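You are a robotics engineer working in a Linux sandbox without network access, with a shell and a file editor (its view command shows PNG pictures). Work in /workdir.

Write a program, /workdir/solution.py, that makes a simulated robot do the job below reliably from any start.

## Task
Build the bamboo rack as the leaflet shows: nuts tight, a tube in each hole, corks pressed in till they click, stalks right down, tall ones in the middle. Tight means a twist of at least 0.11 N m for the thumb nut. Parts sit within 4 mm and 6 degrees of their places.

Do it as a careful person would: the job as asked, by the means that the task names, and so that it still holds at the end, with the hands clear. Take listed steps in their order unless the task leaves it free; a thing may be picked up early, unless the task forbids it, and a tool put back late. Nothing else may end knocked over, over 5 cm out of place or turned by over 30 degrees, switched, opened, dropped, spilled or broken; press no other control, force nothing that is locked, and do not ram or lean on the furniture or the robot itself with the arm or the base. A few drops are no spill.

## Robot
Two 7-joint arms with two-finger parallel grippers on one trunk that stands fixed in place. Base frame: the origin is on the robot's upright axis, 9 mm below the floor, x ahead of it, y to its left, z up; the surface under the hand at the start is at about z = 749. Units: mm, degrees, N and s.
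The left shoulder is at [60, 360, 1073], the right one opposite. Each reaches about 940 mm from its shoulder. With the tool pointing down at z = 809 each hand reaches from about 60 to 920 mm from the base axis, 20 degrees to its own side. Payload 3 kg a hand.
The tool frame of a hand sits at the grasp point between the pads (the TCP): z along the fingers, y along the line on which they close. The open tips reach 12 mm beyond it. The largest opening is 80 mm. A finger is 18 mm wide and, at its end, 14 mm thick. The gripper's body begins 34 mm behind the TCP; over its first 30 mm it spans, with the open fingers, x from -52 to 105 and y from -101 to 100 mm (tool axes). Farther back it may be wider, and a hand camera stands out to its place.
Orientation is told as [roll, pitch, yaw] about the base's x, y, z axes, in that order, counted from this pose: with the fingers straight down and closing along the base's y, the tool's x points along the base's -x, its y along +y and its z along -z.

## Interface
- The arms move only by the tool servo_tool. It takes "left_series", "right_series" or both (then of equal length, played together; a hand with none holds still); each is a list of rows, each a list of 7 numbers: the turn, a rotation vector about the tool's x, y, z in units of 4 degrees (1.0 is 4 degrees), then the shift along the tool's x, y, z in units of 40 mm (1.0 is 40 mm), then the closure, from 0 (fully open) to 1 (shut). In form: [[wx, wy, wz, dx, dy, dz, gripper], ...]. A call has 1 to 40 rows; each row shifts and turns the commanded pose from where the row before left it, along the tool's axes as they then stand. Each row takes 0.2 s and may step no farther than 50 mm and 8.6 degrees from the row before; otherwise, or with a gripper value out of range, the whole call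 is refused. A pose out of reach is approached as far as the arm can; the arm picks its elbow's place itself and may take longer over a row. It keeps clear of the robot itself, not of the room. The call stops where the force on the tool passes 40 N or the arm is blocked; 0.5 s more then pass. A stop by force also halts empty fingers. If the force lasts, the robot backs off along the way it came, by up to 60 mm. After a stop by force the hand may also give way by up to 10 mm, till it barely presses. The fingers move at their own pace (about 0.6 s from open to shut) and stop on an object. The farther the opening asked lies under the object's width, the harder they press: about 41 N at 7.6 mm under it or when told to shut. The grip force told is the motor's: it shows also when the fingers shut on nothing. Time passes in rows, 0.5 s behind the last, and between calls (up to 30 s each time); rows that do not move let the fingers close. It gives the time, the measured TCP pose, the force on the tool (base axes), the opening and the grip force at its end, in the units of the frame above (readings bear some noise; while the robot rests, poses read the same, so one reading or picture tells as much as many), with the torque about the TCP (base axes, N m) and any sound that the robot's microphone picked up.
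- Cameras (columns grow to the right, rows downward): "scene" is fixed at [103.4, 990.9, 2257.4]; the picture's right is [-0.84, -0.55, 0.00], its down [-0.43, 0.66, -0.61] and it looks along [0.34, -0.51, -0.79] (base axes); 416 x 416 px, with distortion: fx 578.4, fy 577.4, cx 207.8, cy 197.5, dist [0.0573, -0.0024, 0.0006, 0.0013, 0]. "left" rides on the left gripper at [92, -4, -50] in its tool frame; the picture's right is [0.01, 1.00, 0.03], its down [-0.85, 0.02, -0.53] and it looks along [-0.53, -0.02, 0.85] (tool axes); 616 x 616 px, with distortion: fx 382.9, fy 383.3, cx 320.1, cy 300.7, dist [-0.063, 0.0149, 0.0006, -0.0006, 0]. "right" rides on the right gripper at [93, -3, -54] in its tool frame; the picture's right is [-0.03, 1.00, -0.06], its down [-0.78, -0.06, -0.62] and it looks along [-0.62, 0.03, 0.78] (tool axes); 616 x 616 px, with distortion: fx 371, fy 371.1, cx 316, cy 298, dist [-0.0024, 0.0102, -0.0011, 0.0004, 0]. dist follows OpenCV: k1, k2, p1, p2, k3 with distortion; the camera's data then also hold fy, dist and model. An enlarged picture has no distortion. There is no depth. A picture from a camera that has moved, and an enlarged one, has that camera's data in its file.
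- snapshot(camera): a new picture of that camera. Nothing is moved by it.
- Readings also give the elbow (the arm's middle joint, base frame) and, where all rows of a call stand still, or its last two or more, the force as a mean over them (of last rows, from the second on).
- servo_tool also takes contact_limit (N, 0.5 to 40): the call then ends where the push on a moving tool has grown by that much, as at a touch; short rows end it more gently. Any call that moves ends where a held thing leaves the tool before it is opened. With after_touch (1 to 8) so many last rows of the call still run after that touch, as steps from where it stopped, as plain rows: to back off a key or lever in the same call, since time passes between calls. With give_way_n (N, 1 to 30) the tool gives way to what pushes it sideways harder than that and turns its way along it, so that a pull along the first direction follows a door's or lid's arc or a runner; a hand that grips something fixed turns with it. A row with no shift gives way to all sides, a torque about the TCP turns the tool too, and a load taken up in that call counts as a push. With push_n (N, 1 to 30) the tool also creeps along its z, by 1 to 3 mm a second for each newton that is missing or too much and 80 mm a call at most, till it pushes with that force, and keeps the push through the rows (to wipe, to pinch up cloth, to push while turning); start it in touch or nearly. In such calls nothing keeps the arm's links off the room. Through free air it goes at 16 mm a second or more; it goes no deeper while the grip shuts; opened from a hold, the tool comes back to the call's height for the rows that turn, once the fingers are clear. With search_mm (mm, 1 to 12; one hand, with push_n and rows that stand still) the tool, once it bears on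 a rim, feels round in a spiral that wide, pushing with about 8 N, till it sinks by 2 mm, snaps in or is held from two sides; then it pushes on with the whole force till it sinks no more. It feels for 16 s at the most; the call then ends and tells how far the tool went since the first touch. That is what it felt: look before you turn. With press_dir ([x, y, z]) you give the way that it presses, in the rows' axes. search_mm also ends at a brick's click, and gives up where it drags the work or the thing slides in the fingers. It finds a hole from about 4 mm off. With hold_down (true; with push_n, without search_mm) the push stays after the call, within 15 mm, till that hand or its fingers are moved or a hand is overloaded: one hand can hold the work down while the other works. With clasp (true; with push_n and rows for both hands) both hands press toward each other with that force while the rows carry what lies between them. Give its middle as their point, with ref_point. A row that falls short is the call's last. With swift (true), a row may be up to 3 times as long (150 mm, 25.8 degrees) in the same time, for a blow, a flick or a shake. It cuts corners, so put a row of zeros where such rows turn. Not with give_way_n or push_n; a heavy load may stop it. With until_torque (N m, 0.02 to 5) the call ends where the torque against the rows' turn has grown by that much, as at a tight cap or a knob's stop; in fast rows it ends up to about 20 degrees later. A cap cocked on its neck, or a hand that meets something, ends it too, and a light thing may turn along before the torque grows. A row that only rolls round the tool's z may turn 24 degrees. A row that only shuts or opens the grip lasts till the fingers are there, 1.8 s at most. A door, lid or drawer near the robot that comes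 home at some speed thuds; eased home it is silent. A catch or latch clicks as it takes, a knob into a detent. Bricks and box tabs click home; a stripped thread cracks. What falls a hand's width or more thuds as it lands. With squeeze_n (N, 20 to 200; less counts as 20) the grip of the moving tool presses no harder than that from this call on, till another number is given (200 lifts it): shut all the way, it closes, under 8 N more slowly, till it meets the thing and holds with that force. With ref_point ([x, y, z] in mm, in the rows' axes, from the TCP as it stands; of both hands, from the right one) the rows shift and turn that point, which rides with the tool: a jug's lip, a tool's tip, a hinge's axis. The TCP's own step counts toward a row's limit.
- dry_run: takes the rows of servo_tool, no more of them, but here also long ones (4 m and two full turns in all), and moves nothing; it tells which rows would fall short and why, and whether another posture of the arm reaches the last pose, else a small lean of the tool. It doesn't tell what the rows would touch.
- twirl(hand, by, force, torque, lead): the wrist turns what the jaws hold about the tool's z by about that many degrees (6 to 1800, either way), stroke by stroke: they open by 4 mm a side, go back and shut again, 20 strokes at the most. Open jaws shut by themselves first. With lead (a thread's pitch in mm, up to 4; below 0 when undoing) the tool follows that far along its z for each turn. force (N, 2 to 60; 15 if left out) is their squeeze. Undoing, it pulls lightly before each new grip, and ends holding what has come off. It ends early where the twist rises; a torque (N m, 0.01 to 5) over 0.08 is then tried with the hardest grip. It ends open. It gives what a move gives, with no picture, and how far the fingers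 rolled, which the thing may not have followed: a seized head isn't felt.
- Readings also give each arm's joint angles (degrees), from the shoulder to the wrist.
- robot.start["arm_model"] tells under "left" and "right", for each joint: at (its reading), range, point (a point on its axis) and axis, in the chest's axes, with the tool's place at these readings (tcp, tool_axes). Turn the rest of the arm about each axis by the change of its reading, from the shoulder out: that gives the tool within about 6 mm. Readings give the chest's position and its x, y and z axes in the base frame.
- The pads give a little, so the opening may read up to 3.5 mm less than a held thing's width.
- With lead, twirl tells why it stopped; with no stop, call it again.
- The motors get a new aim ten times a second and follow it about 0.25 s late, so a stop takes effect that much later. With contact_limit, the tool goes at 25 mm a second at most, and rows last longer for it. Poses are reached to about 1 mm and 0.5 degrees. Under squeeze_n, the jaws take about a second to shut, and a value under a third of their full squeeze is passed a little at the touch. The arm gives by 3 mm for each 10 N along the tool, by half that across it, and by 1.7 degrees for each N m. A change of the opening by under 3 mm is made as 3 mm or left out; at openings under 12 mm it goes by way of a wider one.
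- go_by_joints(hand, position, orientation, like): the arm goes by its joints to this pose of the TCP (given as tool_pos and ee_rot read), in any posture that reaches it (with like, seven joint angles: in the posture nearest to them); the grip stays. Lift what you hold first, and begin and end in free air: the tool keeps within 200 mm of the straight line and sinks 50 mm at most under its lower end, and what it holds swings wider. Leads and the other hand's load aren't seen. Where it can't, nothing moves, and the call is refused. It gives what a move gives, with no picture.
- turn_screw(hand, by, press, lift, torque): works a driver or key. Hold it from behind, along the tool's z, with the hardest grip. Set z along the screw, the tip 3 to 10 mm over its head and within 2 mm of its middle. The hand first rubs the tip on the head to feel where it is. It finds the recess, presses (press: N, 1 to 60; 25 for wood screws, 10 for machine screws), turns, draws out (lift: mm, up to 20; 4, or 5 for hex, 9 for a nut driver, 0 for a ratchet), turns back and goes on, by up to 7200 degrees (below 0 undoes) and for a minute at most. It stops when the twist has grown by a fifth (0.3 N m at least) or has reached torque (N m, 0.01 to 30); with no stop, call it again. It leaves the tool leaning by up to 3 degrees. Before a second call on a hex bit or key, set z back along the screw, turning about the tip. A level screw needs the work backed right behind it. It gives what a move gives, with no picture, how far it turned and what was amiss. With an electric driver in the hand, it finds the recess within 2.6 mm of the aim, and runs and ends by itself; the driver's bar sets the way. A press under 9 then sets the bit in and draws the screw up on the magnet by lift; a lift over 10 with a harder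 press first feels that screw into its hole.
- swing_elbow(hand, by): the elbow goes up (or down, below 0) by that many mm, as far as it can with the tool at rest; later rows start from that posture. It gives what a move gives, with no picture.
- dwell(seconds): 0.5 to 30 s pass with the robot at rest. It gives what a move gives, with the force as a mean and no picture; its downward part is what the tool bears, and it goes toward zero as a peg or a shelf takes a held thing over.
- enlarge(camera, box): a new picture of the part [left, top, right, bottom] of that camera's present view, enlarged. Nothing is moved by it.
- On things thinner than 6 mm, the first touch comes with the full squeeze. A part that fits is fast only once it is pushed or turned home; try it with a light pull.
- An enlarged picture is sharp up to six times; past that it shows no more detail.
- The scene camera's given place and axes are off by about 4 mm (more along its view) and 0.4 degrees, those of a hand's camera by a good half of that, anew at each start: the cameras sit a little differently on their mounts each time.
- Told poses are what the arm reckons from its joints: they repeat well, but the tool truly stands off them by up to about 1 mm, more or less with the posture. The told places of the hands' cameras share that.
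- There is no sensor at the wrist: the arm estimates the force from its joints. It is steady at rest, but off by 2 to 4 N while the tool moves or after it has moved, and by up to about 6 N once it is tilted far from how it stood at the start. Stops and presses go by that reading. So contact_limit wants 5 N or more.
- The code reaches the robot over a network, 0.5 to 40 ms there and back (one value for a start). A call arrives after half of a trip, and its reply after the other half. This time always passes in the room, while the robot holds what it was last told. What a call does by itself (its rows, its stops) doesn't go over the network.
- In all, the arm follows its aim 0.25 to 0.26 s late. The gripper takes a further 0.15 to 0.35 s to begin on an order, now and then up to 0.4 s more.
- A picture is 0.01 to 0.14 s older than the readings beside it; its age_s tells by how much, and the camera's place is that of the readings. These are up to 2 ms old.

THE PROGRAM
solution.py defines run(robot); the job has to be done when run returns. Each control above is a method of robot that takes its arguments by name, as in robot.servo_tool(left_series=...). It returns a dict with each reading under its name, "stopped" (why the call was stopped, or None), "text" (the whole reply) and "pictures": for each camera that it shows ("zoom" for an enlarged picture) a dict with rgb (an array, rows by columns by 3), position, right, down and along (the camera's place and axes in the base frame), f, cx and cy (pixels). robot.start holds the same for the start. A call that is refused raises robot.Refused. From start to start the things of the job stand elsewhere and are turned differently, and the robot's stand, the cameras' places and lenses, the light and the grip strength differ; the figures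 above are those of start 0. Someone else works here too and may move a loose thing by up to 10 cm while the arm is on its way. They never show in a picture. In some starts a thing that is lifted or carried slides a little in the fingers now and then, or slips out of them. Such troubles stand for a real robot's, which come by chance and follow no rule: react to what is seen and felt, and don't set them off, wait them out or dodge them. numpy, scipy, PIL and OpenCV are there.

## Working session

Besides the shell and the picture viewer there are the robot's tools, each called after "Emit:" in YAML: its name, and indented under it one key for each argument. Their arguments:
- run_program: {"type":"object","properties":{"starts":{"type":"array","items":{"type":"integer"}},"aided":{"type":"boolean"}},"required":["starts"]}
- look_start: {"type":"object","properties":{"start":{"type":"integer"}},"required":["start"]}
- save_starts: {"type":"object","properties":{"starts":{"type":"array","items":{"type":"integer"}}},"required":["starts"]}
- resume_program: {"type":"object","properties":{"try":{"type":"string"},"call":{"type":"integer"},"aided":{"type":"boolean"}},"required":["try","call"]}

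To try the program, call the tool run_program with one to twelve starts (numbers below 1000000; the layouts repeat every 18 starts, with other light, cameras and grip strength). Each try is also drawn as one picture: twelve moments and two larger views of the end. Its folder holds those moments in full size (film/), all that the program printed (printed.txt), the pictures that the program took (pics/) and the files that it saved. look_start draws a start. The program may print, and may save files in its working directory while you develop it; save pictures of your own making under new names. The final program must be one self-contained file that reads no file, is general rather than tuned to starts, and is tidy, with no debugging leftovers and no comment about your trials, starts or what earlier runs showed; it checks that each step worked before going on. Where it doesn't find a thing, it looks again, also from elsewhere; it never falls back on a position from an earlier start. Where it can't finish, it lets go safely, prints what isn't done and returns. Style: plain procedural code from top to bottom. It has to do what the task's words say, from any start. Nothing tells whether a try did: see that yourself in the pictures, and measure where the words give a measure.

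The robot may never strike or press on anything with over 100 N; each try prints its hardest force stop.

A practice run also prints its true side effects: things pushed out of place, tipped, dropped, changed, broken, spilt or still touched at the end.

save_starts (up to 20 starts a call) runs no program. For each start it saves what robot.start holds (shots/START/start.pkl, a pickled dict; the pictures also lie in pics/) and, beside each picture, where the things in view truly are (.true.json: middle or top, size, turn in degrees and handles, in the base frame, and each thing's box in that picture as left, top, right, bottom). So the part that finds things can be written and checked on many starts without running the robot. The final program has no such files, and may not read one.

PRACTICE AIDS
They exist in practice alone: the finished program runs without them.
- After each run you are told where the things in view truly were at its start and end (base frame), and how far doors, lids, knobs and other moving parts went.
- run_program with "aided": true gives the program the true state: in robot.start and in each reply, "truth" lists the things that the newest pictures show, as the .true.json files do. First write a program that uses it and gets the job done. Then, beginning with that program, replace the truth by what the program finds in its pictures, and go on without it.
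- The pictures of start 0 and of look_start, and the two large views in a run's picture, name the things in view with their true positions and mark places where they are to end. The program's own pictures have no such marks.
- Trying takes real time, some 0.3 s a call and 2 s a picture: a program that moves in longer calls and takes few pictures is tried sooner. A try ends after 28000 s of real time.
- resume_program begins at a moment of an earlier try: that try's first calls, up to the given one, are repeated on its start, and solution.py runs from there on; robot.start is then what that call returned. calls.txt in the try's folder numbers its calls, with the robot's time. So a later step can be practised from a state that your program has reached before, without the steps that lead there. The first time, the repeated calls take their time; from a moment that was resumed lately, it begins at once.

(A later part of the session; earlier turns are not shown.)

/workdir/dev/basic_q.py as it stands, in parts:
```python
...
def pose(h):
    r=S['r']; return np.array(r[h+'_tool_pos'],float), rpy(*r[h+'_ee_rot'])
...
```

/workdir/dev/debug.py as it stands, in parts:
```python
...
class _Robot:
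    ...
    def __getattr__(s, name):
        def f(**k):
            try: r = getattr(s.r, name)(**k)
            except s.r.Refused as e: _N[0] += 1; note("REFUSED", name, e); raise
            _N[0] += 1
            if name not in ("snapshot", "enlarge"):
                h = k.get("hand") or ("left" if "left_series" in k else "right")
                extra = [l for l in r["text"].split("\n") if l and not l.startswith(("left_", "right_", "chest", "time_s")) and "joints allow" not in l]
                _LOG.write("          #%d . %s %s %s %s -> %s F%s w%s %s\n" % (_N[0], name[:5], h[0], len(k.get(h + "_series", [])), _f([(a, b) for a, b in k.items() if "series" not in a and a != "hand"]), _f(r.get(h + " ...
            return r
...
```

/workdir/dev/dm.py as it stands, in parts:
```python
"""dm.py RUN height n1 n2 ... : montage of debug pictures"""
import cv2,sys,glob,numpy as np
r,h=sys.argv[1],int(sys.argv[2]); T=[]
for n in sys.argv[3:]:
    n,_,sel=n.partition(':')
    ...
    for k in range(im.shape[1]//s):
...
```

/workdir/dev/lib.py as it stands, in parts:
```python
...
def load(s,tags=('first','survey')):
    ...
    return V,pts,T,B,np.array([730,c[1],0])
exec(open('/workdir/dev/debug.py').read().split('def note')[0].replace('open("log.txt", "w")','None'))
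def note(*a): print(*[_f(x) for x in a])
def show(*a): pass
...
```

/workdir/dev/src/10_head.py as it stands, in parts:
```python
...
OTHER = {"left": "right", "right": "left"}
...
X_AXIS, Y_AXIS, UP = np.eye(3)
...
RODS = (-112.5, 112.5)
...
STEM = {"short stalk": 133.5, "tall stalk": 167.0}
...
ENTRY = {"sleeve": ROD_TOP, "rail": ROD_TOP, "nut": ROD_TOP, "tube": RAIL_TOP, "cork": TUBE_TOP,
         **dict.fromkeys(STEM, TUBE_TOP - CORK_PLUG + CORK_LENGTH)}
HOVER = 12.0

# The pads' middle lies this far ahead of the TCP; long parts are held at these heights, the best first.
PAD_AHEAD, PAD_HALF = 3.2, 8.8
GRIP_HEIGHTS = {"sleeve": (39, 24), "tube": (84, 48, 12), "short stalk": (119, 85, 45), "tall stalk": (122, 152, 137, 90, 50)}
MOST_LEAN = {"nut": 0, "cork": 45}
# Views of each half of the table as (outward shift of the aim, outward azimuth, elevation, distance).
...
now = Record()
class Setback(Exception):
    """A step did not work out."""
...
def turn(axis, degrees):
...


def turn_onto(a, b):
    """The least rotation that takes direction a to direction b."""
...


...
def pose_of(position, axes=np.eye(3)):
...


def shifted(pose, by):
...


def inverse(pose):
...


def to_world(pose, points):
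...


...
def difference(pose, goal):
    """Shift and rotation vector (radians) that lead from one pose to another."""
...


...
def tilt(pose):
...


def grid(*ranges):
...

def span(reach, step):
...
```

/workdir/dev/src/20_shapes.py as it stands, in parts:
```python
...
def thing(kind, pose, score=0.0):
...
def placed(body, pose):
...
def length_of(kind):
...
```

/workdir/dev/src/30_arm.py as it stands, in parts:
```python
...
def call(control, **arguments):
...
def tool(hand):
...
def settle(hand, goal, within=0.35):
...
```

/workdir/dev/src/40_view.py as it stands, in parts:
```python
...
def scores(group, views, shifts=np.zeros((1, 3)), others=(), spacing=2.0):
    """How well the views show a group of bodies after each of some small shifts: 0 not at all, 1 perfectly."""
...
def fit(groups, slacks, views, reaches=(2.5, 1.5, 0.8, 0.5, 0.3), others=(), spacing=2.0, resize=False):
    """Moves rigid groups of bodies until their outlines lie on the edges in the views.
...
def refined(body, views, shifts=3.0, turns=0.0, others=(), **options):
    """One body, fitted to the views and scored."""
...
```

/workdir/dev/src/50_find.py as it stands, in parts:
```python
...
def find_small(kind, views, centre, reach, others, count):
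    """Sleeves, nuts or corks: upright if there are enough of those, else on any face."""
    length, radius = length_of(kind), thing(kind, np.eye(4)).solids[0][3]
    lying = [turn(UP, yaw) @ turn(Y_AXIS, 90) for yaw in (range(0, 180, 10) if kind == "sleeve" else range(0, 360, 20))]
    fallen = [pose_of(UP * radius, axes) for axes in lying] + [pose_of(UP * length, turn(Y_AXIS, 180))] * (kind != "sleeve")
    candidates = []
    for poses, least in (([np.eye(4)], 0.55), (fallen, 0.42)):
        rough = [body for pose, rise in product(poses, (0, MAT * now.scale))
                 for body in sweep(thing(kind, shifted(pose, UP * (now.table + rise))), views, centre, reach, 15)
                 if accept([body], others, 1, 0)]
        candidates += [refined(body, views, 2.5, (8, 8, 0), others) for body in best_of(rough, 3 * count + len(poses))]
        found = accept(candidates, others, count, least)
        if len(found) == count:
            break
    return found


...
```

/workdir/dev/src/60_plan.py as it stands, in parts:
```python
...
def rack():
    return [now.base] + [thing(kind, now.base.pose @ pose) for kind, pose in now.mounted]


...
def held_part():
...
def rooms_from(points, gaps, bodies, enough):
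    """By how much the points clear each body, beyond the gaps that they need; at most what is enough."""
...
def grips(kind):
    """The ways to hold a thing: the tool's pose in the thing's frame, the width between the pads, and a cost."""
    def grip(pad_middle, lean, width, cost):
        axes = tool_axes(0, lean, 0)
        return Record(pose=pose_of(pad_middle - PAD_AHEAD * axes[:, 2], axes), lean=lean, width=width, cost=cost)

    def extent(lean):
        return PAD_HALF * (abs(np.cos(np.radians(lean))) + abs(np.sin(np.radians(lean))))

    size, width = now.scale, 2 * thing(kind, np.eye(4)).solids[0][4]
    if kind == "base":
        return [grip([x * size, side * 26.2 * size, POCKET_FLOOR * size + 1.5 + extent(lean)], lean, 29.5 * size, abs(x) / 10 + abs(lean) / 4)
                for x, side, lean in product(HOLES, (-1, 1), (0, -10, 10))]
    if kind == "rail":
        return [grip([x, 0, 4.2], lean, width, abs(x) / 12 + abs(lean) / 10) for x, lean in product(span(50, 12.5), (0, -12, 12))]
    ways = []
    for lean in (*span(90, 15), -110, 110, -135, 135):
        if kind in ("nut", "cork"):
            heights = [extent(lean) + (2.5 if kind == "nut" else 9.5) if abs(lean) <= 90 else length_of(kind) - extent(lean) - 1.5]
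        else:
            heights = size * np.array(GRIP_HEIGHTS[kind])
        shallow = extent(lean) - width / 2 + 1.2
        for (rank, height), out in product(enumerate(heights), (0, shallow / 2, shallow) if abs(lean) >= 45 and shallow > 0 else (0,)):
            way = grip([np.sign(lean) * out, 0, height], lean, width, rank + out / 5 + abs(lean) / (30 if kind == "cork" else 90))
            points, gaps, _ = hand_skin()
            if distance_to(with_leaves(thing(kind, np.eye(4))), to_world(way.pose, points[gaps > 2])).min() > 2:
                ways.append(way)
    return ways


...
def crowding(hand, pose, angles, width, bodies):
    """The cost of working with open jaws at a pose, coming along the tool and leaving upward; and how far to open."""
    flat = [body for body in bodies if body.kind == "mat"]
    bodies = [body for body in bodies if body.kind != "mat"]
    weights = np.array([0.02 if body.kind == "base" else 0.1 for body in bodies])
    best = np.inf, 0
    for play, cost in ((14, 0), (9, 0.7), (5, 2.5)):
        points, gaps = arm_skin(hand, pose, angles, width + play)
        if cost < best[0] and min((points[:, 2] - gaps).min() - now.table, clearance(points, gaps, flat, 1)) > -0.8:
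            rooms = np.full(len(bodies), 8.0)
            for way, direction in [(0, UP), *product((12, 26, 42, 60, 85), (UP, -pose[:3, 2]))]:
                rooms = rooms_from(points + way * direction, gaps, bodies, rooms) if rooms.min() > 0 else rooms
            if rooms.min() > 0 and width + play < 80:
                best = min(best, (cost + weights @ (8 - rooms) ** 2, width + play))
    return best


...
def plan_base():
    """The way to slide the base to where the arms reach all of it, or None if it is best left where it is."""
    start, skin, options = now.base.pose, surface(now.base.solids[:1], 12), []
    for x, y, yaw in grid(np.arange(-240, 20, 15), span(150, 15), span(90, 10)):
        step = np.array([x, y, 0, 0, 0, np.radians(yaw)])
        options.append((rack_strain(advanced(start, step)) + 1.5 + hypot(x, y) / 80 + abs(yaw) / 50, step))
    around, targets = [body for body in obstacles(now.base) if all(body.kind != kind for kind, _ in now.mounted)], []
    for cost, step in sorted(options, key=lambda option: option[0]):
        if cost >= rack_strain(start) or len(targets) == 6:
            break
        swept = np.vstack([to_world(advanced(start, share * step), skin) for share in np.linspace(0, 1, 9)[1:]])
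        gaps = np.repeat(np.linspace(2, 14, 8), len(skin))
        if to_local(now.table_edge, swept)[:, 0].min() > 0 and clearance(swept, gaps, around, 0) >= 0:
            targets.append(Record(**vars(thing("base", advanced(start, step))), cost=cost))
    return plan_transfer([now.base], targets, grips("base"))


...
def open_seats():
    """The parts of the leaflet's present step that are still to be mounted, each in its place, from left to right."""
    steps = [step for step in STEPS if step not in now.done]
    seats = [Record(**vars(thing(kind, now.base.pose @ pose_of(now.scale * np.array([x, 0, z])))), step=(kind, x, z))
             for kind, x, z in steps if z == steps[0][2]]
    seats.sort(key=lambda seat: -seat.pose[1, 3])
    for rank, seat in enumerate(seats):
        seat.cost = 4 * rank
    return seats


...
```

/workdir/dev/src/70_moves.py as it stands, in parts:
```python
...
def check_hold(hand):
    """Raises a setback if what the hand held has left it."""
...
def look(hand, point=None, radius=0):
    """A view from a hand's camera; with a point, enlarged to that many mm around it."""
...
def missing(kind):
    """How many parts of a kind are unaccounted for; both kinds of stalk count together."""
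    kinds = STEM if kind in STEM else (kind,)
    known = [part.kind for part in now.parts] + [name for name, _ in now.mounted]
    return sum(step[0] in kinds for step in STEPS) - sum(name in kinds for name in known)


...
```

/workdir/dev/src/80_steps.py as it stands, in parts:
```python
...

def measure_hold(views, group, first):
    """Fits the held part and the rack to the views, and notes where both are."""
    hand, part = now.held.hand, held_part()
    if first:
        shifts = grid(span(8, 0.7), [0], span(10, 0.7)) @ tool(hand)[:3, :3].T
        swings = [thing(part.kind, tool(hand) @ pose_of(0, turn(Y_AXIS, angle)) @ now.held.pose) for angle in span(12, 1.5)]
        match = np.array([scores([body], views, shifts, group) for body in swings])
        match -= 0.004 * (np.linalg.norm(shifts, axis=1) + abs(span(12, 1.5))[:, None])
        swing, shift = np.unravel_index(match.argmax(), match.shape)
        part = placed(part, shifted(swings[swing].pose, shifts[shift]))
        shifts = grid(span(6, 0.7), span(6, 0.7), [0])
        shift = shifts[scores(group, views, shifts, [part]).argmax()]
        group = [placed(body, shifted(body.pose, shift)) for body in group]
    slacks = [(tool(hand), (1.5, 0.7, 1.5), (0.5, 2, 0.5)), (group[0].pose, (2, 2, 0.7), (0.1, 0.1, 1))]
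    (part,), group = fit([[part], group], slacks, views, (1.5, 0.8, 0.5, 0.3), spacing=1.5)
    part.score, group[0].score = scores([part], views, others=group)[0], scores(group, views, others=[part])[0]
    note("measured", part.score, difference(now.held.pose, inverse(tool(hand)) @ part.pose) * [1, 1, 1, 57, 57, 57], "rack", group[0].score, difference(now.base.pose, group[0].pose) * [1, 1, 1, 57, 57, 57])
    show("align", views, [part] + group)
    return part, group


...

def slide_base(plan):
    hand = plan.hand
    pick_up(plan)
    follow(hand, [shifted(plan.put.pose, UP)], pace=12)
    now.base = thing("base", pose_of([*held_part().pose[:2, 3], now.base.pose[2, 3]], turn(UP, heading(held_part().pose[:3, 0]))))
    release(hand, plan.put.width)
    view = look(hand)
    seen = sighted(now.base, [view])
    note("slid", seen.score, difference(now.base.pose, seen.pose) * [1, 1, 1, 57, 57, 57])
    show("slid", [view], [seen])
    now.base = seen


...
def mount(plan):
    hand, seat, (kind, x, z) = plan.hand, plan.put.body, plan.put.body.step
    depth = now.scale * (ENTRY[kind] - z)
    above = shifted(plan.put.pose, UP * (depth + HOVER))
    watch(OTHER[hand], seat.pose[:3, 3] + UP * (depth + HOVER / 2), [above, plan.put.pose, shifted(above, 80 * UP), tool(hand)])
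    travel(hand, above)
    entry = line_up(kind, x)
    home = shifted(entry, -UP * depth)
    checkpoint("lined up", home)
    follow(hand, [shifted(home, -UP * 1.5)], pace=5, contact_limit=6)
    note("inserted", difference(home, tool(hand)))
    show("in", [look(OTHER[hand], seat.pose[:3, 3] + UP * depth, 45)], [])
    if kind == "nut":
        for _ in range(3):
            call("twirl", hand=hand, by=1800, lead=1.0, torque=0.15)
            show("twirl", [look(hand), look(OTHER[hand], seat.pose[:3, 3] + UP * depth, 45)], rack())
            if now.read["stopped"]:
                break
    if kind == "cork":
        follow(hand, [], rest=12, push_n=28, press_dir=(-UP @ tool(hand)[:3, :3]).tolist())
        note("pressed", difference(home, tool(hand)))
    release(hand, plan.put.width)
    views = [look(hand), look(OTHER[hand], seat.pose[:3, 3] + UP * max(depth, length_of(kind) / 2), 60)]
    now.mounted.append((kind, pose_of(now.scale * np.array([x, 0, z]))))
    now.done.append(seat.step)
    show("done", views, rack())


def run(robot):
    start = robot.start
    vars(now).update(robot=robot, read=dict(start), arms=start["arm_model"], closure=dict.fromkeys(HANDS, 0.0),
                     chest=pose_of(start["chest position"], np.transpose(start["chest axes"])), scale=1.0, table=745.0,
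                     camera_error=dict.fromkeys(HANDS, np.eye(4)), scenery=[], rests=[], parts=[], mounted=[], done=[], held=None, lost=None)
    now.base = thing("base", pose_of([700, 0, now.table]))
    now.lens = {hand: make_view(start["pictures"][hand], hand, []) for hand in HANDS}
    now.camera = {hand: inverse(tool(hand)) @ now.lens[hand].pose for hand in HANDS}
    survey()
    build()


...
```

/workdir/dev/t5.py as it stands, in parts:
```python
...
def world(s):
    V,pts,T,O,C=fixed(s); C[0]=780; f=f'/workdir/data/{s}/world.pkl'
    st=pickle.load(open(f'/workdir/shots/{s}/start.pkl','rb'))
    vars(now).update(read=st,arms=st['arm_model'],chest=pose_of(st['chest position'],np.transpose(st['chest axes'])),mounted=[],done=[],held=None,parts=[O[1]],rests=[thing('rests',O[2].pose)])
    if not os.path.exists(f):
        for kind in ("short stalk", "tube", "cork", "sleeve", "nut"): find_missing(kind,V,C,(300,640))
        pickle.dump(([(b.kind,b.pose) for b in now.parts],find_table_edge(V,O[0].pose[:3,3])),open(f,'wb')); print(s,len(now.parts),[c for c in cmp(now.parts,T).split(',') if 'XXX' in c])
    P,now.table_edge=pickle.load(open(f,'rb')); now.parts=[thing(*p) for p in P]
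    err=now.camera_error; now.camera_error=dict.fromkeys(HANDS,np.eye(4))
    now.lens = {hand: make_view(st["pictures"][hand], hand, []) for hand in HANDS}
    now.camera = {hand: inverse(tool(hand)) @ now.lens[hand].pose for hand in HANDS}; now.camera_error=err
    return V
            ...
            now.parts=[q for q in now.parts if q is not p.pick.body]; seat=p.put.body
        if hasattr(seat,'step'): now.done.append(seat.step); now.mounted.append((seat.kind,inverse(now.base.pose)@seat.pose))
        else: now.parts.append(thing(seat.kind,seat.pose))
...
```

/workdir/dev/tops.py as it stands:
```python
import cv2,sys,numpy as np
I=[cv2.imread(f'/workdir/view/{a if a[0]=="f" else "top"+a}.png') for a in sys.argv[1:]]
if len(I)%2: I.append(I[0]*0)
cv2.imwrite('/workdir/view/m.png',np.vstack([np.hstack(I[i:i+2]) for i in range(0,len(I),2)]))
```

View /workdir/view/m.png

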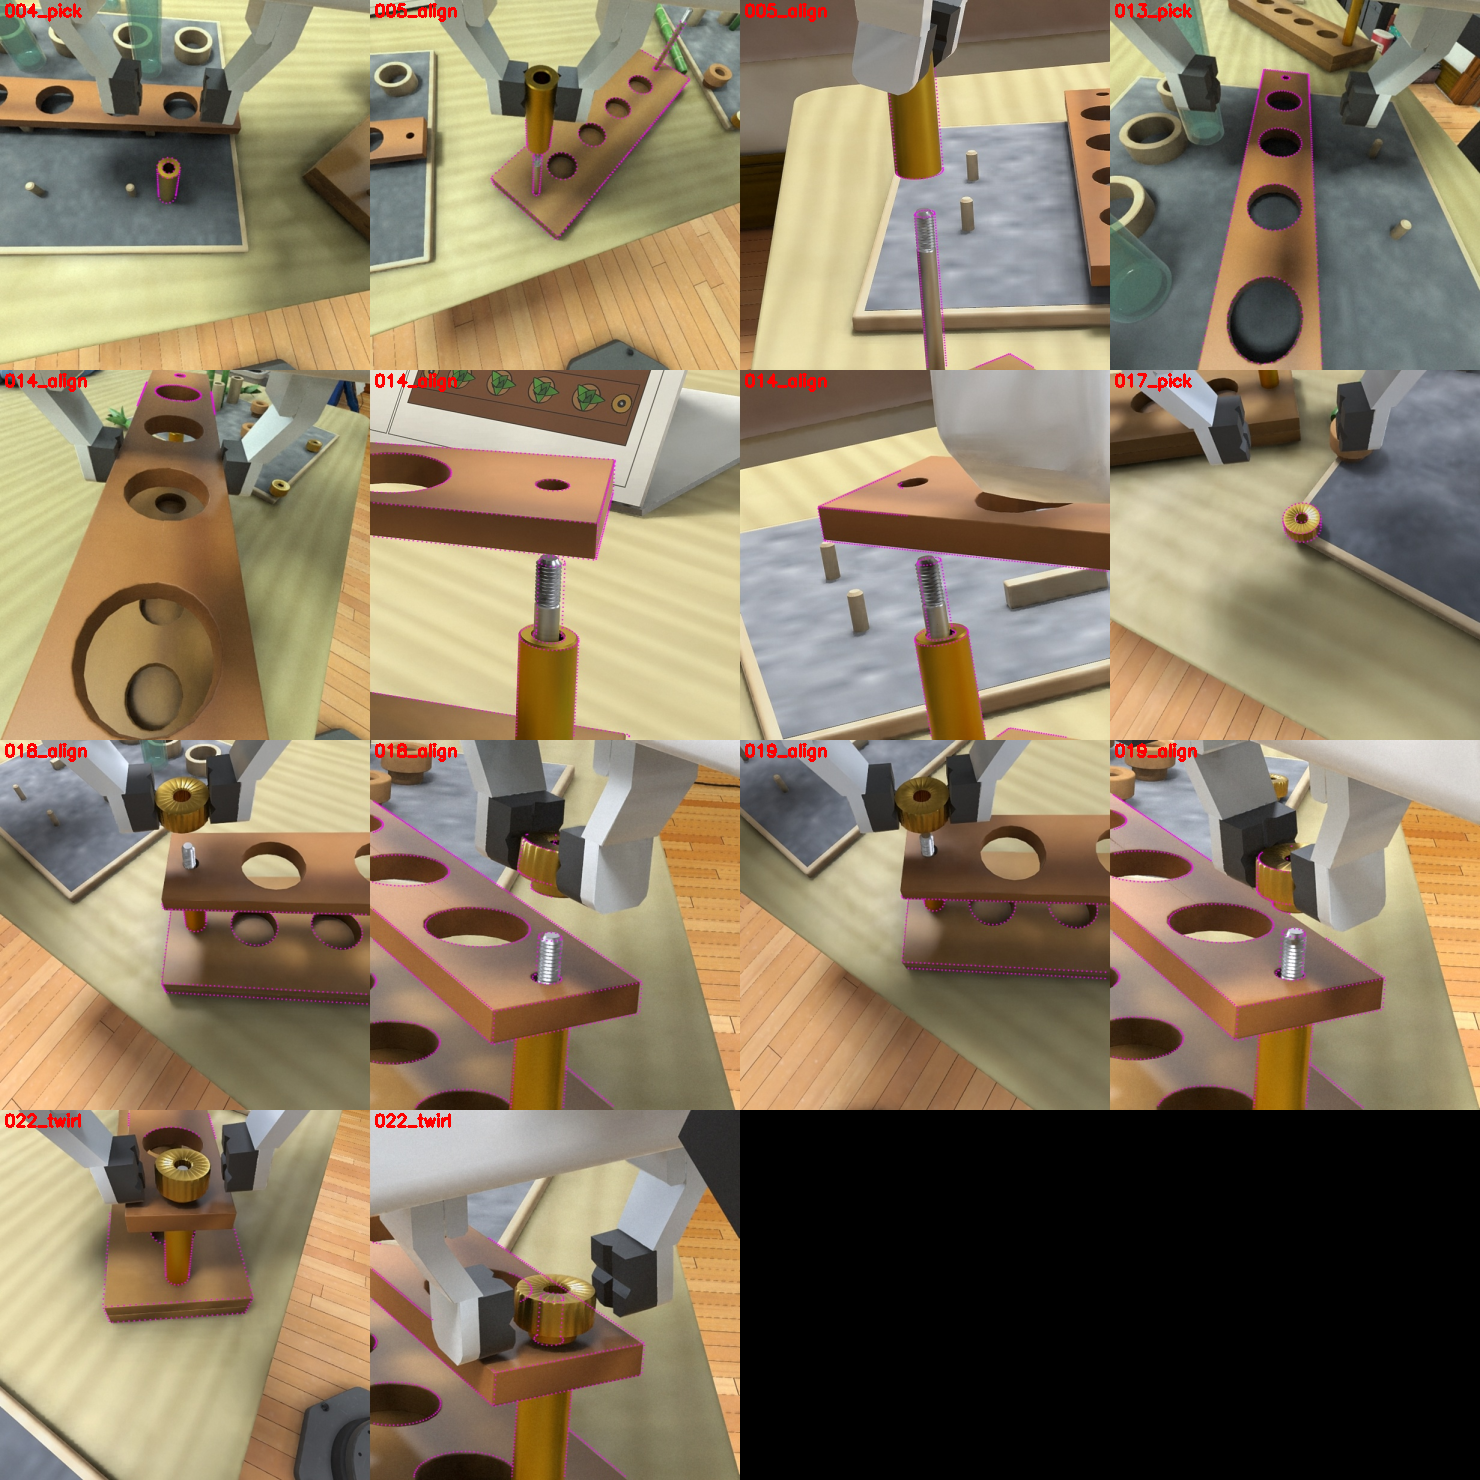

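```bash
cd /workdir/dev
python3 - <<'E'
s=open('src/60_plan.py').read()
s=s.replace('''[thing(kind, now.base.pose @ pose) for kind, pose in now.mounted]
''','''[thing(kind, now.base.pose @ pose) for (kind, _, _), pose in now.mounted.items()]


def on_base(x, z):
    return pose_of(now.scale * np.array([x, 0, z]))
''')
s=s.replace('step not in now.done','step not in now.mounted').replace('now.base.pose @ pose_of(now.scale * np.array([x, 0, z]))','now.base.pose @ on_base(x, z)')
s=s.replace('for kind, _ in now.mounted','for kind, _, _ in now.mounted')
s=s.replace('''            for way, direction in [(0, UP), *product((12, 26, 42, 60, 85), (UP, -pose[:3, 2]))]:
                rooms = rooms_from(points + way * direction, gaps, bodies, rooms) if rooms.min() > 0 else rooms
''','''            for back, up in SWEEP:
                if rooms.min() > 0:
                    rooms = rooms_from(points - back * pose[:3, 2] + up * UP, gaps, bodies, rooms)
''')
s=s.replace('''rank + out / 5 + abs(lean) / (30 if kind == "cork" else 90))''','''rank + out / 5 + abs(lean) / (30 if kind == "cork" else 90) + 0.7 * (lean % 90 > 0))''')
open('src/60_plan.py','w').write(s)
h=open('src/10_head.py').read()
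h=h.replace('HOVER = 12.0\n','''HOVER = 12.0
# The part that takes another in, where that is not the base.
HOST = {"tube": "rail", "cork": "tube", **dict.fromkeys(STEM, "cork")}
''').replace('MOST_LEAN =','''# Places, as (back along the tool, up), that a hand passes on its way to and from a grip.
APPROACH = 55
SWEEP = ((0, 0), (0, 12), (12, 0), (0, 26), (26, 0), (0, 42), (42, 0), (0, 60), (0, 85), (APPROACH, 0), (APPROACH, 35), (APPROACH, 70))
MOST_LEAN =''')
open('src/10_head.py','w').write(h)
m=open('src/70_moves.py').read()
m=m.replace('[name for name, _ in now.mounted]','[name for name, _, _ in now.mounted]')
open('src/70_moves.py','w').write(m)
f=open('src/50_find.py').read()
f=f.replace('''        candidates += [refined(body, views, 2.5, (8, 8, 0), others) for body''','''        candidates += [refined(body, views, 2.5, (8, 8, 0) if 0 < tilt(body.pose) < 179 else 0, others) for body''')
open('src/50_find.py','w').write(f)
s=open('src/80_steps.py').read()
a=s.index('def measure_hold('); b=s.index('def slide_base(')
s=s[:a]+'''def host_of(step):
    return next((other for other in now.mounted if other[0] == HOST.get(step[0]) and other[1] in (0, step[1])), None)


def entry_of(step):
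    """The pose of a part whose foot is just meeting the rack."""
    host = host_of(step)
    offset = now.mounted[host] @ inverse(on_base(*host[1:])) if host else np.eye(4)
    return now.base.pose @ offset @ on_base(step[1], ENTRY[step[0]])


def search_hold(views):
    """Finds roughly how the held part lies in the fingers and where the rack stands."""
    hand, part, group = tool(now.held.hand), held_part(), rack()
    shifts = grid(span(8, 0.7), [0], span(10, 0.7)) @ hand[:3, :3].T
    angles = span(0 if part.kind in ("nut", "cork") else 12, 1.5)
    swings = [thing(part.kind, hand @ pose_of(0, turn(Y_AXIS, angle)) @ now.held.pose) for angle in angles]
    match = np.array([scores([body], views, shifts, group) for body in swings])
    match -= 0.004 * (np.linalg.norm(shifts, axis=1) + abs(angles)[:, None])
    swing, shift = np.unravel_index(match.argmax(), match.shape)
    now.held.pose = inverse(hand) @ shifted(swings[swing].pose, shifts[shift])
    shifts = grid(span(6, 0.7), span(6, 0.7), [0])
    now.base = placed(now.base, shifted(now.base.pose, shifts[scores(group, views, shifts, [held_part()]).argmax()]))


def measure_hold(views, step):
    """Fits the held part, the rack and the part that is to take it in to the views, and notes where they are."""
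    hand, host = tool(now.held.hand), host_of(step)
    in_fingers = (hand, (1.5, 0.7, 1.5), (0.5, 0.5 if step[0] in ("nut", "cork") else 2, 0.5))
    (part,), group = fit([[held_part()], rack()], [in_fingers, (now.base.pose, (2, 2, 0.7), (0.1, 0.1, 1))], views, (1.5, 0.8))
    k = list(now.mounted).index(host) + 1 if host else 0
    play = (entry_of(step), (1, 1, 0.3), (0.7, 0.7, 0) if group[k].kind in ("tube", "cork") else 0.1)
    (part,), (group[k],) = fit([[part], [group[k]]], [in_fingers, play], views, (1.2, 0.8, 0.5, 0.3), group[:k] + group[k + 1:], 1.5)
    part.score, rack_score = scores([part], views, others=group)[0], scores(group, views, others=[part])[0]
    note("measured", part.score, difference(now.held.pose, inverse(hand) @ part.pose) * [1, 1, 1, 57, 57, 57], "rack", rack_score, difference(now.base.pose, group[0].pose) * [1, 1, 1, 57, 57, 57], "host", scores([group[k]], views, others=[part] + group[:k] + group[k + 1:])[0], difference(rack()[k].pose, group[k].pose) * [1, 1, 1, 57, 57, 57])
    show("align", views, [part] + group)
    now.held.pose, now.base = inverse(hand) @ part.pose, group[0]
    if host:
        now.mounted[host] = inverse(now.base.pose) @ group[k].pose


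def line_up(step):
    """Brings the held part upright and exactly over its seat; gives the tool's pose at which its foot meets the rack."""
    hand, kind = now.held.hand, step[0]
    for attempt in range(5):
        spots = to_world(entry_of(step), [[now.scale * end, 0, 0] for end in (RODS if kind == "rail" else (0,))])
        views = [look(hand)] + [look(OTHER[hand], spot + UP * length_of(kind) / 5, 42 + length_of(kind) / 4) for spot in spots]
        if attempt == 0:
            search_hold(views)
        measure_hold(views, step)
        part, entry = held_part().pose, entry_of(step)
        if kind == "rail":
            entry = entry @ pose_of(0, turn(UP, 0 if entry[:3, 0] @ part[:3, 0] > 0 else 180))
        else:
            entry[:3, :3] = turn_onto(part[:3, 2], UP) @ part[:3, :3]
        error, goal = difference(part, entry), entry @ inverse(now.held.pose)
        note("error", error * [1, 1, 1, 57, 57, 57])
        settle(hand, shifted(goal, UP * HOVER / 2), 0.5)
        check_hold(hand)
        if np.hypot(*error[:2]) < 1.0 and np.degrees(np.linalg.norm(error[3:])) < 1.5:
            return goal
    raise Setback(f"the {kind} would not line up")


'''+s[b:]
s=s.replace('entry = line_up(kind, x)','entry = line_up(seat.step)').replace('pace=5, contact_limit=6)\n    note("inserted"','pace=5, contact_limit=9)\n    note("inserted"')
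s=s.replace('''    now.mounted.append((kind, pose_of(now.scale * np.array([x, 0, z]))))
    now.done.append(seat.step)
''','''    now.mounted[seat.step] = on_base(x, z)
''').replace("mounted=[], done=[]","mounted={}")
s=s.replace('''        for _ in range(3):
            call("twirl", hand=hand, by=1800, lead=1.0, torque=0.15)
''','''        call("twirl", hand=hand, by=1500, lead=1.0)
        for _ in range(3):
            call("twirl", hand=hand, by=1800, lead=1.0, torque=0.15)
''').replace(', 55)',', APPROACH)')
open('src/80_steps.py','w').write(s)
t=open('t5.py').read().replace('mounted=[],done=[]','mounted={}').replace("now.done.append(seat.step); now.mounted.append((seat.kind,inverse(now.base.pose)@seat.pose))","now.mounted[seat.step]=inverse(now.base.pose)@seat.pose")
open('t5.py','w').write(t)
d=open('debug.py').read().replace('''"          #%d . %s''','''"     %5.0f #%d . %s''').replace('% (_N[0], name[:5]','% (r.get("time_s", 0), _N[0], name[:5]').replace('''" | ".join(extra) + (" STOPPED=%s" % r["stopped"] if r["stopped"] else "")''','''" | ".join(extra).replace("the force on the tool changed by as much as was asked; the commanded pose now lies on the row's line, as far along as the tool got", "CONTACT")''')
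open('debug.py','w').write(d)
from lib import *
p='/workdir/runs/011_start1/state137.pkl'; S=pickle.load(open(p,'rb'))
if 'done' in S:
    S['mounted']={st:m[1] for st,m in zip(S.pop('done'),S['mounted'])}
    for b in S['parts']:
        if b.kind in('nut','cork'): b.pose[:3,:3]=np.eye(3)
    pickle.dump(S,open(p,'wb'))
E
python3 build.py resume=011_start1:137; tail -3 ../runs/011_start1/calls.txt
```

```text
1588 lines
135 380.3 s servo_tool
136 380.3 s snapshot
137 380.4 s enlarge
```

Emit:
resume_program:
  try: "011_start1"
  call: 137

```text
start 1: the program ran to its end; ended at 818 s after 223 calls; force stops 1, the hardest at 53 N; side effects: ps stalk4 is still touched; picture: runs/012_start1/film.png
truly, at the start (base frame, mm): rack base middle [726.0, 21.0, 794.0], turned -17.0 degrees; brass sleeve middle [731.0, 337.0, 781.0], turned -82.0 degrees; brass sleeve middle [606.0, 292.0, 781.0], turned -79.0 degrees; tube rail middle [687.0, 350.0, 770.0], turned -96.0 degrees; glass tube middle [761.0, 460.0, 805.0], turned 20.0 degrees; glass tube middle [753.0, 410.0, 805.0], turned 3.0 degrees; glass tube middle [852.0, 338.0, 797.0], turned -73.0 degrees; glass tube middle [741.0, 298.0, 805.0], turned 40.0 degrees; short bamboo stalk middle [801.0, -130.0, 760.0], turned 81.0 degrees; tall bamboo stalk middle [781.0, -248.0, 862.0], turned 90.0 degrees; tall bamboo stalk middle [832.0, -376.0, 763.0], turned -41.0 degrees; short bamboo stalk middle [792.0, -325.0, 846.0], turned 165.0 degrees; thumb nut middle [616.0, -136.0, 762.0], turned 158.0 degrees; thumb nut middle [609.0, -279.0, 762.0], turned -38.0 degrees; cork middle [683.0, -139.0, 766.0], turned 47.0 degrees; cork middle [695.0, -235.0, 766.0], turned 130.0 degrees
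truly, at the end (base frame, mm): rack base middle [649.0, 33.0, 794.0], turned -58.0 degrees; brass sleeve middle [709.0, -65.0, 794.0], turned -21.0 degrees; brass sleeve middle [589.0, 132.0, 794.0], turned -91.0 degrees; tube rail middle [649.0, 34.0, 823.0], turned -58.0 degrees; glass tube middle [662.0, 11.0, 809.0], turned -19.0 degrees; glass tube middle [635.0, 55.0, 809.0], turned -58.0 degrees; glass tube middle [688.0, -32.0, 809.0], turned -103.0 degrees; glass tube middle [608.0, 99.0, 809.0], turned 19.0 degrees; short bamboo stalk middle [801.0, -131.0, 760.0], turned 81.0 degrees; tall bamboo stalk middle [781.0, -248.0, 862.0], turned 90.0 degrees; tall bamboo stalk middle [835.0, -379.0, 762.0], turned -40.0 degrees; short bamboo stalk middle [772.0, -265.0, 1062.0], turned -160.0 degrees; thumb nut middle [588.0, 132.0, 834.0], turned -26.0 degrees; thumb nut middle [709.0, -65.0, 834.0], turned 161.0 degrees; cork middle [662.0, 11.0, 860.0], turned 93.0 degrees; cork middle [635.0, 55.0, 860.0], turned -178.0 degrees
CRASH .tolist(), like=wanted.tolist())
    ~~~~^^^^^^^^^^^^^^^^^^^^^^^^^^^^^^^^^^^^^^^^^^^^^^^^^^^^^^^^^^^^^^^^^^^^^^^^^^^^^^^^^^^^^^^^^^^^^^^^^^^^^^^^^^^^^^^^^^
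  File "solution.py", line 300, in call
    reply = getattr(now.robot, control)(**arguments)
  File "solution.py", line 1566, in f
    try: r = getattr(s.r, name)(**k)
             ~~~~~~~~~~~~~~~~~~^^^^^
           ~~~~~~~~~~~~^^
Refused: it found no way there; nothing moved
```

```bash
cd /workdir; grep -vE " pic |servo|lined up|=====" runs/012_start1/log.txt | cut -c1-200 | head -75; grep -E "CONTACT|push_n|sound|stopped" runs/012_start1/log.txt | cut -c1-260
```

```text
 393   380 #137 plan nut right lean 0 [0 0 14.5] pick <[608.9 -277.5 770.4] z[0 0 -1] x-170> 34.8 6.4 put <[712.3 -62.4 842.4] z[0 0 -1] x-160> 34.8 11.8
 397   384 #139 sighted nut 0.82 [0.45 -1.06 -0.18 -0 0 -0]
 403   391 #144 watch left 0 3.66 <[591.3 350.7 985.5] z[0 -0.64 -0.77] x90>
 408   394 #147 measured 0.27 [-0.3 0.03 -0.2 0.01 -0.16 0] rack 0.82 [0.09 0.08 -0.35 -0.04 0.02 0.03] host 0.79 [0.09 0.08 -0.35 -0.04 0.02 0.03]
 408   394 #147 error [-1.15 0.88 -13.7 -0.29 -0.04 0]
 410   395 #150 measured 0.38 [0.42 0.05 0.14 -0.08 -0.01 -0] rack 0.8 [0.22 -0.11 -0.23 0.05 -0.08 -0.01] host 0.8 [0.22 -0.11 -0.23 0.05 -0.08 -0.01]
 410   395 #150 error [0.24 -0.44 -5.78 0.04 0.3 0]
 416   400 #154 inserted [-0.51 -0.35 7.37 0 0.01 -0]
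       461 #156 . twirl r 0 [[by 1500] [lead 1]] -> [710.4 -64.4 846.2] F[-1.1 1.5 1.2] w32.1 fingers rolled: 1010.0 | strokes: 7
       521 #157 . twirl r 0 [[by 1800] [lead 1] [torque 0.15]] -> [709.4 -65.7 844.4] F[0.1 0.3 0.1] w32.0 fingers rolled: 900.0 | strokes: 6
       566 #160 . twirl r 0 [[by 1800] [lead 1] [torque 0.15]] -> [708.9 -65.7 843.7] F[-0.2 0.4 0.4] w31.8 fingers rolled: 454.0 | strokes: 5 | stopped: the twist at the wrist rose to the torque aske
 627   569 #166 plan tube left lean 0 [0 0 89.2] pick <[741.3 298.6 844.9] z[0 0 -1] x169> 41.5 7.59 put <[609.2 100.5 849.5] z[0 0 -1] x149> 41.5 6.87
 630   574 #168 sighted tube 0.72 [-0.58 -0.17 0.06 -0 -0 -0]
 636   580 #172 watch right 31 5.12 <[550.1 -109.4 965.8] z[0.17 0.62 -0.77] x-105>
 645   585 #176 measured 0.81 [0.12 0.29 0.11 -0.19 0.17 0] rack 0.78 [-1.13 -0.64 0.6 -0.07 -0.03 -0.73] host 0.77 [-1.31 -0.38 0.68 -0.03 -0.01 -0.6]
 645   585 #176 error [-1.82 -0.68 -13.8 0.22 -0.26 -0]
 650   588 #180 measured 0.85 [0.13 -0.52 -0.27 0.09 0.04 0] rack 0.76 [-0.07 -0.21 0.1 0.01 0.02 -0.01] host 0.77 [-0.06 -0.15 0.12 0.03 0.03 0.08]
 650   588 #180 error [0.17 -0.11 -5.75 -0.04 0.08 0]
 655   592 #181 inserted [0.71 -0.26 0.81 0 0 -0]
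 662   595 #186 plan tube left lean 0 [0 0 89.2] pick <[754.2 410.3 845] z[0 0 -1] x-149> 41.5 8.01 put <[635 55.3 850.2] z[0 0 -1] x149> 41.5 7.24
 665   598 #188 sighted tube 0.74 [-0.13 -0.02 -0.01 0 -0 0]
 672   606 #193 watch right 0 2.33 <[549.8 -109.2 965.9] z[0.17 0.62 -0.76] x-105>
 678   609 #196 measured 0.8 [0.17 0.37 -0.03 -0.28 0.18 -0] rack 0.74 [-0.01 -0.65 0.08 0.01 0.07 -0] host 0.78 [0.09 -0.68 0.1 0.02 0.06 0.03]
 678   609 #196 error [0.75 -0.82 -13.7 0.05 0.63 0]
 683   613 #201 measured 0.8 [0.2 -0.03 -0.12 0.11 0.04 0] rack 0.74 [0.02 0.08 -0.01 0.01 0.02 0] host 0.76 [0.05 0.1 0.02 0.01 0 0.02]
 683   613 #201 error [0.48 -0.94 -6.28 -0.09 -0.24 -0]
 688   616 #206 measured 0.77 [-0.13 0.13 0.14 -0.05 0.01 0] rack 0.74 [0.05 -0.11 -0.02 0.01 0 -0.01] host 0.76 [0.06 -0.12 0.01 0.01 -0.01 0.01]
 688   616 #206 error [0.76 0.23 -6.42 0.28 0.11 -0]
 696   622 #210 inserted [-0.32 -0.3 0.48 -0 0 -0]
 703   626 #215 plan tube left lean 0 [0 0 89.2] pick <[762 460.9 844.4] z[0.01 0 -1] x-169> 41.5 7.8 put <[662 11.6 850.3] z[0 0 -1] x149> 41.5 7.63
 706   629 #217 sighted tube 0.76 [-0.49 -0.22 0.1 -0 0 -0]
 712   636 #222 watch right 31 4.61 <[602.8 -198.4 966.5] z[0.17 0.62 -0.77] x-105>
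 721   642 #226 measured 0.72 [-0.07 0.12 0.48 0.22 0.27 0] rack 0.73 [-0.19 -0.72 0.19 0 -0 0.04] host 0.77 [-0.06 -0.69 0.17 -0 -0 0.02]
 721   642 #226 error [-0.72 -0.16 -13.2 -0.2 -0.39 0]
 730   649 #230 inserted [0.01 0.17 0.86 -0 0 -0]
 736   652 #235 plan tube left lean 0 [0 0 89.2] pick <[852.4 337.9 837.6] z[0 0 -1] x179> 41.5 8.96 put <[688.7 -32 850.4] z[0 0 -1] x149> 41.5 8.06
 739   655 #237 sighted tube 0.67 [0.36 -0.26 -0.14 0 -0 0]
 744   661 #241 watch right 0 2.18 <[602.8 -198.6 966.6] z[0.17 0.62 -0.77] x-105>
 752   666 #244 measured 0.72 [-0.52 0.09 0.29 -0.19 -0.13 -0] rack 0.7 [-0.14 0.14 0.07 0.02 -0.02 0.08] host 0.78 [-0.02 0.27 0.05 0.03 -0.02 0.02]
 752   666 #244 error [0.42 0.8 -12.6 0.34 0.04 -0]
 760   673 #248 inserted [0.01 0.52 0.77 0 -0 0.01]
 766   675 #253 plan cork right lean 0 [0 0 21.5] pick <[681.1 -305.6 777.4] z[0 0 -1] x-170> 43.5 7.03 put <[607.9 98.8 872.4] z[0 0 -1] x-109> 43.5 7.84
 770   679 #255 sighted cork 0.92 [0.17 0.18 0.04 -0 0 -0]
 776   686 #260 watch left 124 7.12 <[517.2 261.2 1046.1] z[0.23 -0.41 -0.88] x120>
 787   693 #264 measured 0.29 [-0.8 0.51 -1.11 0.17 -0.05 -0.01] rack 0.66 [0.31 0.22 -1.09 0.04 -0.17 -0.1] host 0.6 [0.22 1.29 -1.33 0.27 -0.08 -0.1]
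 787   693 #264 error [1.99 -0.74 -14.7 0.11 -0.18 0]
 792   695 #268 measured 0.66 [-0.78 0.57 -0.16 -0.04 -0.1 -0.01] rack 0.72 [0.04 0.16 -0.15 0.05 -0.07 -0.01] host 0.77 [-0.04 0.1 -0.19 -0.05 0.01 -0.01]
 792   695 #268 error [0.34 -0.98 -6.43 0 -0.19 -0]
 797   698 #273 measured 0.61 [-0.48 0.34 -0.29 -0.05 -0.03 -0.01] rack 0.68 [-0.1 0.1 0.06 0.03 -0.04 -0.01] host 0.72 [-0.16 0.12 0.05 0.01 0.03 -0]
 797   698 #273 error [0.39 -0.85 -6.47 -0.04 -0.23 0]
 804   703 #277 inserted [-0.01 0.03 10.6 0 0 -0]
 809   704 #279 pressed [1.99 0.93 6.97 -0 -0.01 -0]
 814   707 #283 plan cork right lean 0 [0 0 21.5] pick <[694.6 -235.2 777.7] z[0 0 -1] x-170> 43.5 7.21 put <[635.2 54.8 871.1] z[0 0 -1] x-109> 43.5 7.84
 818   712 #285 sighted cork 0.93 [0.15 -0.07 -0 -0 0 -0]
 824   718 #289 watch left 0 5.1 <[517.1 260.8 1046.2] z[0.23 -0.41 -0.88] x120>
 832   722 #292 measured 0.28 [-0.23 0.4 -1.02 0.31 -0.03 -0] rack 0.64 [0.12 -0.16 0.26 0.08 0.11 0.05] host 0.5 [-0.82 0.22 0.11 -0.14 0.24 0.05]
 832   722 #292 error [-0.49 -0.91 -11.3 -0.41 0.38 -0]
 837   725 #297 measured 0.36 [-0.5 0.66 0 -0.05 -0.25 -0.01] rack 0.61 [-0.02 0.02 0.02 0.01 0.06 0.01] host 0.58 [-0.16 0.08 -0.1 -0.15 0.04 0.01]
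 837   725 #297 error [0.58 -0.75 -5.76 -0.11 -0.1 0]
 842   729 #300 inserted [-0.14 0.81 2.67 0 0 -0]
 851   732 #302 pressed [1.46 2.61 -1.93 0.01 -0 0]
 858   736 #306 plan cork right lean 0 [0 0 21.5] pick <[683 -139.4 777.7] z[0 0 -1] x-150> 43.5 7.41 put <[662.5 10.9 871.3] z[0 0 -1] x-110> 43.5 7.85
 861   739 #308 sighted cork 0.92 [0.22 0.13 -0.05 -0 0 0]
 867   746 #312 watch left 0 5.4 <[517.2 260.7 1046.5] z[0.23 -0.41 -0.88] x120>
 873   749 #315 measured 0.47 [0.19 0.58 -0.47 0.31 0.06 -0] rack 0.62 [0 -0.14 0.03 -0.01 0.01 0.03] host 0.49 [0.77 1.07 -0.11 -0.08 -0.99 0.02]
 873   749 #315 error [-0.3 0.39 -12.9 -0.34 0.03 0]
 878   754 #319 inserted [0.18 0.29 2.43 -0 -0 0]
 887   757 #321 pressed [1.98 2.29 -0.27 0 -0.01 0]
 894   760 #325 plan cork right lean -15 [-0.83 0 23.4] pick <[721.5 -339.4 779.4] z[0.26 0 -0.97] x180> 43.5 7.48 put <[688.6 -32.7 873.1] z[0.26 -0.04 -0.97] x169> 43.5 8.03
 897   765 #327 sighted cork 0.9 [0.26 0.24 0.08 0 0 0]
 903   772 #331 watch left 109 4.31 <[692 186.7 1002.4] z[0 -0.64 -0.77] x90>
 910   778 #335 measured 0.68 [0.25 0.66 -0.42 0.76 0.41 -0.21] rack 0.68 [0.05 0.21 0.04 -0.17 -0.06 -0.06] host 0.47 [0.49 0.72 0.36 -0.53 -0.35 -0.06]
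 910   778 #335 error [-0.4 1.08 -11.3 0.42 0.01 0]
 913   779 #338 measured 0.62 [0.54 0.54 -0.4 -0.16 0.46 0.05] rack 0.65 [-0.07 -0.09 -0.03 -0.07 -0.01 -0.01] host 0.5 [-0.2 0.24 -0 0.09 0.11 -0.01]
 913   779 #338 error [0.33 -0.67 -6.62 -0.32 -0.43 -0]
       400 #154 . servo r 6 [[contact_limit 9]] -> [711.2 -62.2 848.5] F[0.7 0.6 0.7] w19.9 stopped in row 4 (right hand): CONTACT
       566 #160 . twirl r 0 [[by 1800] [lead 1] [torque 0.15]] -> [708.9 -65.7 843.7] F[-0.2 0.4 0.4] w31.8 fingers rolled: 454.0 | strokes: 5 | stopped: the twist at the wrist rose to the torque asked for
       649 #230 . servo l 16 [[contact_limit 9]] -> [662.4 11.8 848.1] F[0.2 -1.2 0.7] w27.1 stopped in row 16 (left hand): CONTACT
       673 #248 . servo l 16 [[contact_limit 9]] -> [689.6 -31.2 849.7] F[0.3 -1 -0.8] w26.7 stopped in row 16 (left hand): CONTACT
       703 #277 . servo r 5 [[contact_limit 9]] -> [609 96.5 879.4] F[-0.8 0.6 0.4] w26.9 stopped in row 4 (right hand): CONTACT
       704 #279 . servo r 12 [[push_n 28] [press_dir [0 -0 1]]] -> [611 97.4 875.8] F[-0.7 0.8 2.1] w26.9 stops so far: 1, the hardest at 53 N | stopped in row 6 (right hand): the force on the tool passed its limit at 53 N (the readings are from after the stop
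       729 #300 . servo r 5 [[contact_limit 9]] -> [635.3 55.2 875] F[-1.1 1.3 0.6] w26.8 stops so far: 1, the hardest at 53 N | stopped in row 5 (right hand): CONTACT
       732 #302 . servo r 12 [[push_n 28] [press_dir [-0 -0.01 1]]] -> [636.9 57 870.4] F[-6 -3 26.7] w26.9 heard: snap | stops so far: 1, the hardest at 53 N
       757 #321 . servo r 12 [[push_n 28] [press_dir [-0.01 0 1]]] -> [664 13.9 870.6] F[-5.2 -1.3 28.1] w26.9 heard: snap | stops so far: 1, the hardest at 53 N
       783 #342 . servo r 5 [[contact_limit 9]] -> [690.5 -32.1 879.2] F[-0.2 1.5 0.1] w28.7 stops so far: 1, the hardest at 53 N | stopped in row 5 (right hand): CONTACT
       786 #344 . servo r 12 [[push_n 28] [press_dir [0.27 -0.01 0.96]]] -> [690.5 -30.6 874] F[-9.4 -2.1 27.8] w28.7 stops so far: 1, the hardest at 53 N
```

```bash
cd /workdir; grep -A14 "plan short" runs/012_start1/log.txt | cut -c1-260
```

```text
 938   790 #348 plan short stalk right lean 75 [3.09 0 122.7] pick <[791.8 -327.8 877.7] z[0 0.97 -0.26] x91> 25.4 8.9 put <[606 100.2 887.5] z[0.84 -0.48 -0.26] x-29> 25.4 9.53
       800 #349 . servo r 27 [] -> [791.2 -381.9 892] F[-1.2 2 1.3] w25.7 stops so far: 1, the hardest at 53 N
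 944   800 #350 sighted short stalk 0.75 [-0.09 -0.06 0.03 0 0 -0]
 944   800 #350 pic 47 pick
       801 #351 . servo r 3 [] -> [791.2 -358.3 886.6] F[-1.1 2.1 1.3] w25.7 stops so far: 1, the hardest at 53 N
       803 #352 . servo r 8 [[contact_limit 7]] -> [792.3 -328.4 877.9] F[-1.6 2 1.1] w25.7 stops so far: 1, the hardest at 53 N
       805 #353 . servo r 2 [[squeeze_n 20]] -> [792.3 -328.3 878] F[-1.7 2 1.2] w11.0 stops so far: 1, the hardest at 53 N
       807 #354 . servo r 5 [] -> [792.4 -328.5 922.9] F[-1.9 1.7 1.2] w11.0 stops so far: 1, the hardest at 53 N
 950   807 #354 watch left 103 4.32 <[668.2 309.7 1013.9] z[-0.17 -0.62 -0.77] x75>
       808 #355 . servo l 4 [] -> [668 310 1013.8] F[2.3 -0.5 -0.9] w79.8 stops so far: 1, the hardest at 53 N
       812 #356 . servo l 16 [] -> [379.7 519.8 1150] F[0 -0.8 -0.6] w79.8 stops so far: 1, the hardest at 53 N
       816 #357 . servo r 40 [] -> [760.7 -258 1102.9] F[-0.4 1.1 1.8] w11.0 right hand out of reach, approached as far as the arm can: row 12 (row 12: the arm is stretched; short by 15.0 mm and 8.0 degrees) | stops so far: 1, the hardest at 53 N
       817 #358 . servo r 5 [] -> [762.5 -260.4 1092] F[-0.7 0.1 1.4] w11.0 right hand out of reach, approached as far as the arm can: row 2 (row 2: the arm is stretched; short by 22.0 mm and 0.0 degrees) | stops so far: 1, the hardest at 53 N
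 961   817 #358 posture reset 402.6 [-11.2 61.4 19.5 29.4 32.3 113.2 60.8] [58.2 35.6 -4.51 92.9 -79.3 75 -53.7]
       818 #359 . servo r 2 [] -> [762.5 -260.1 1092.1] F[-0.9 1 1.8] w11.0 stops so far: 1, the hardest at 53 N
```

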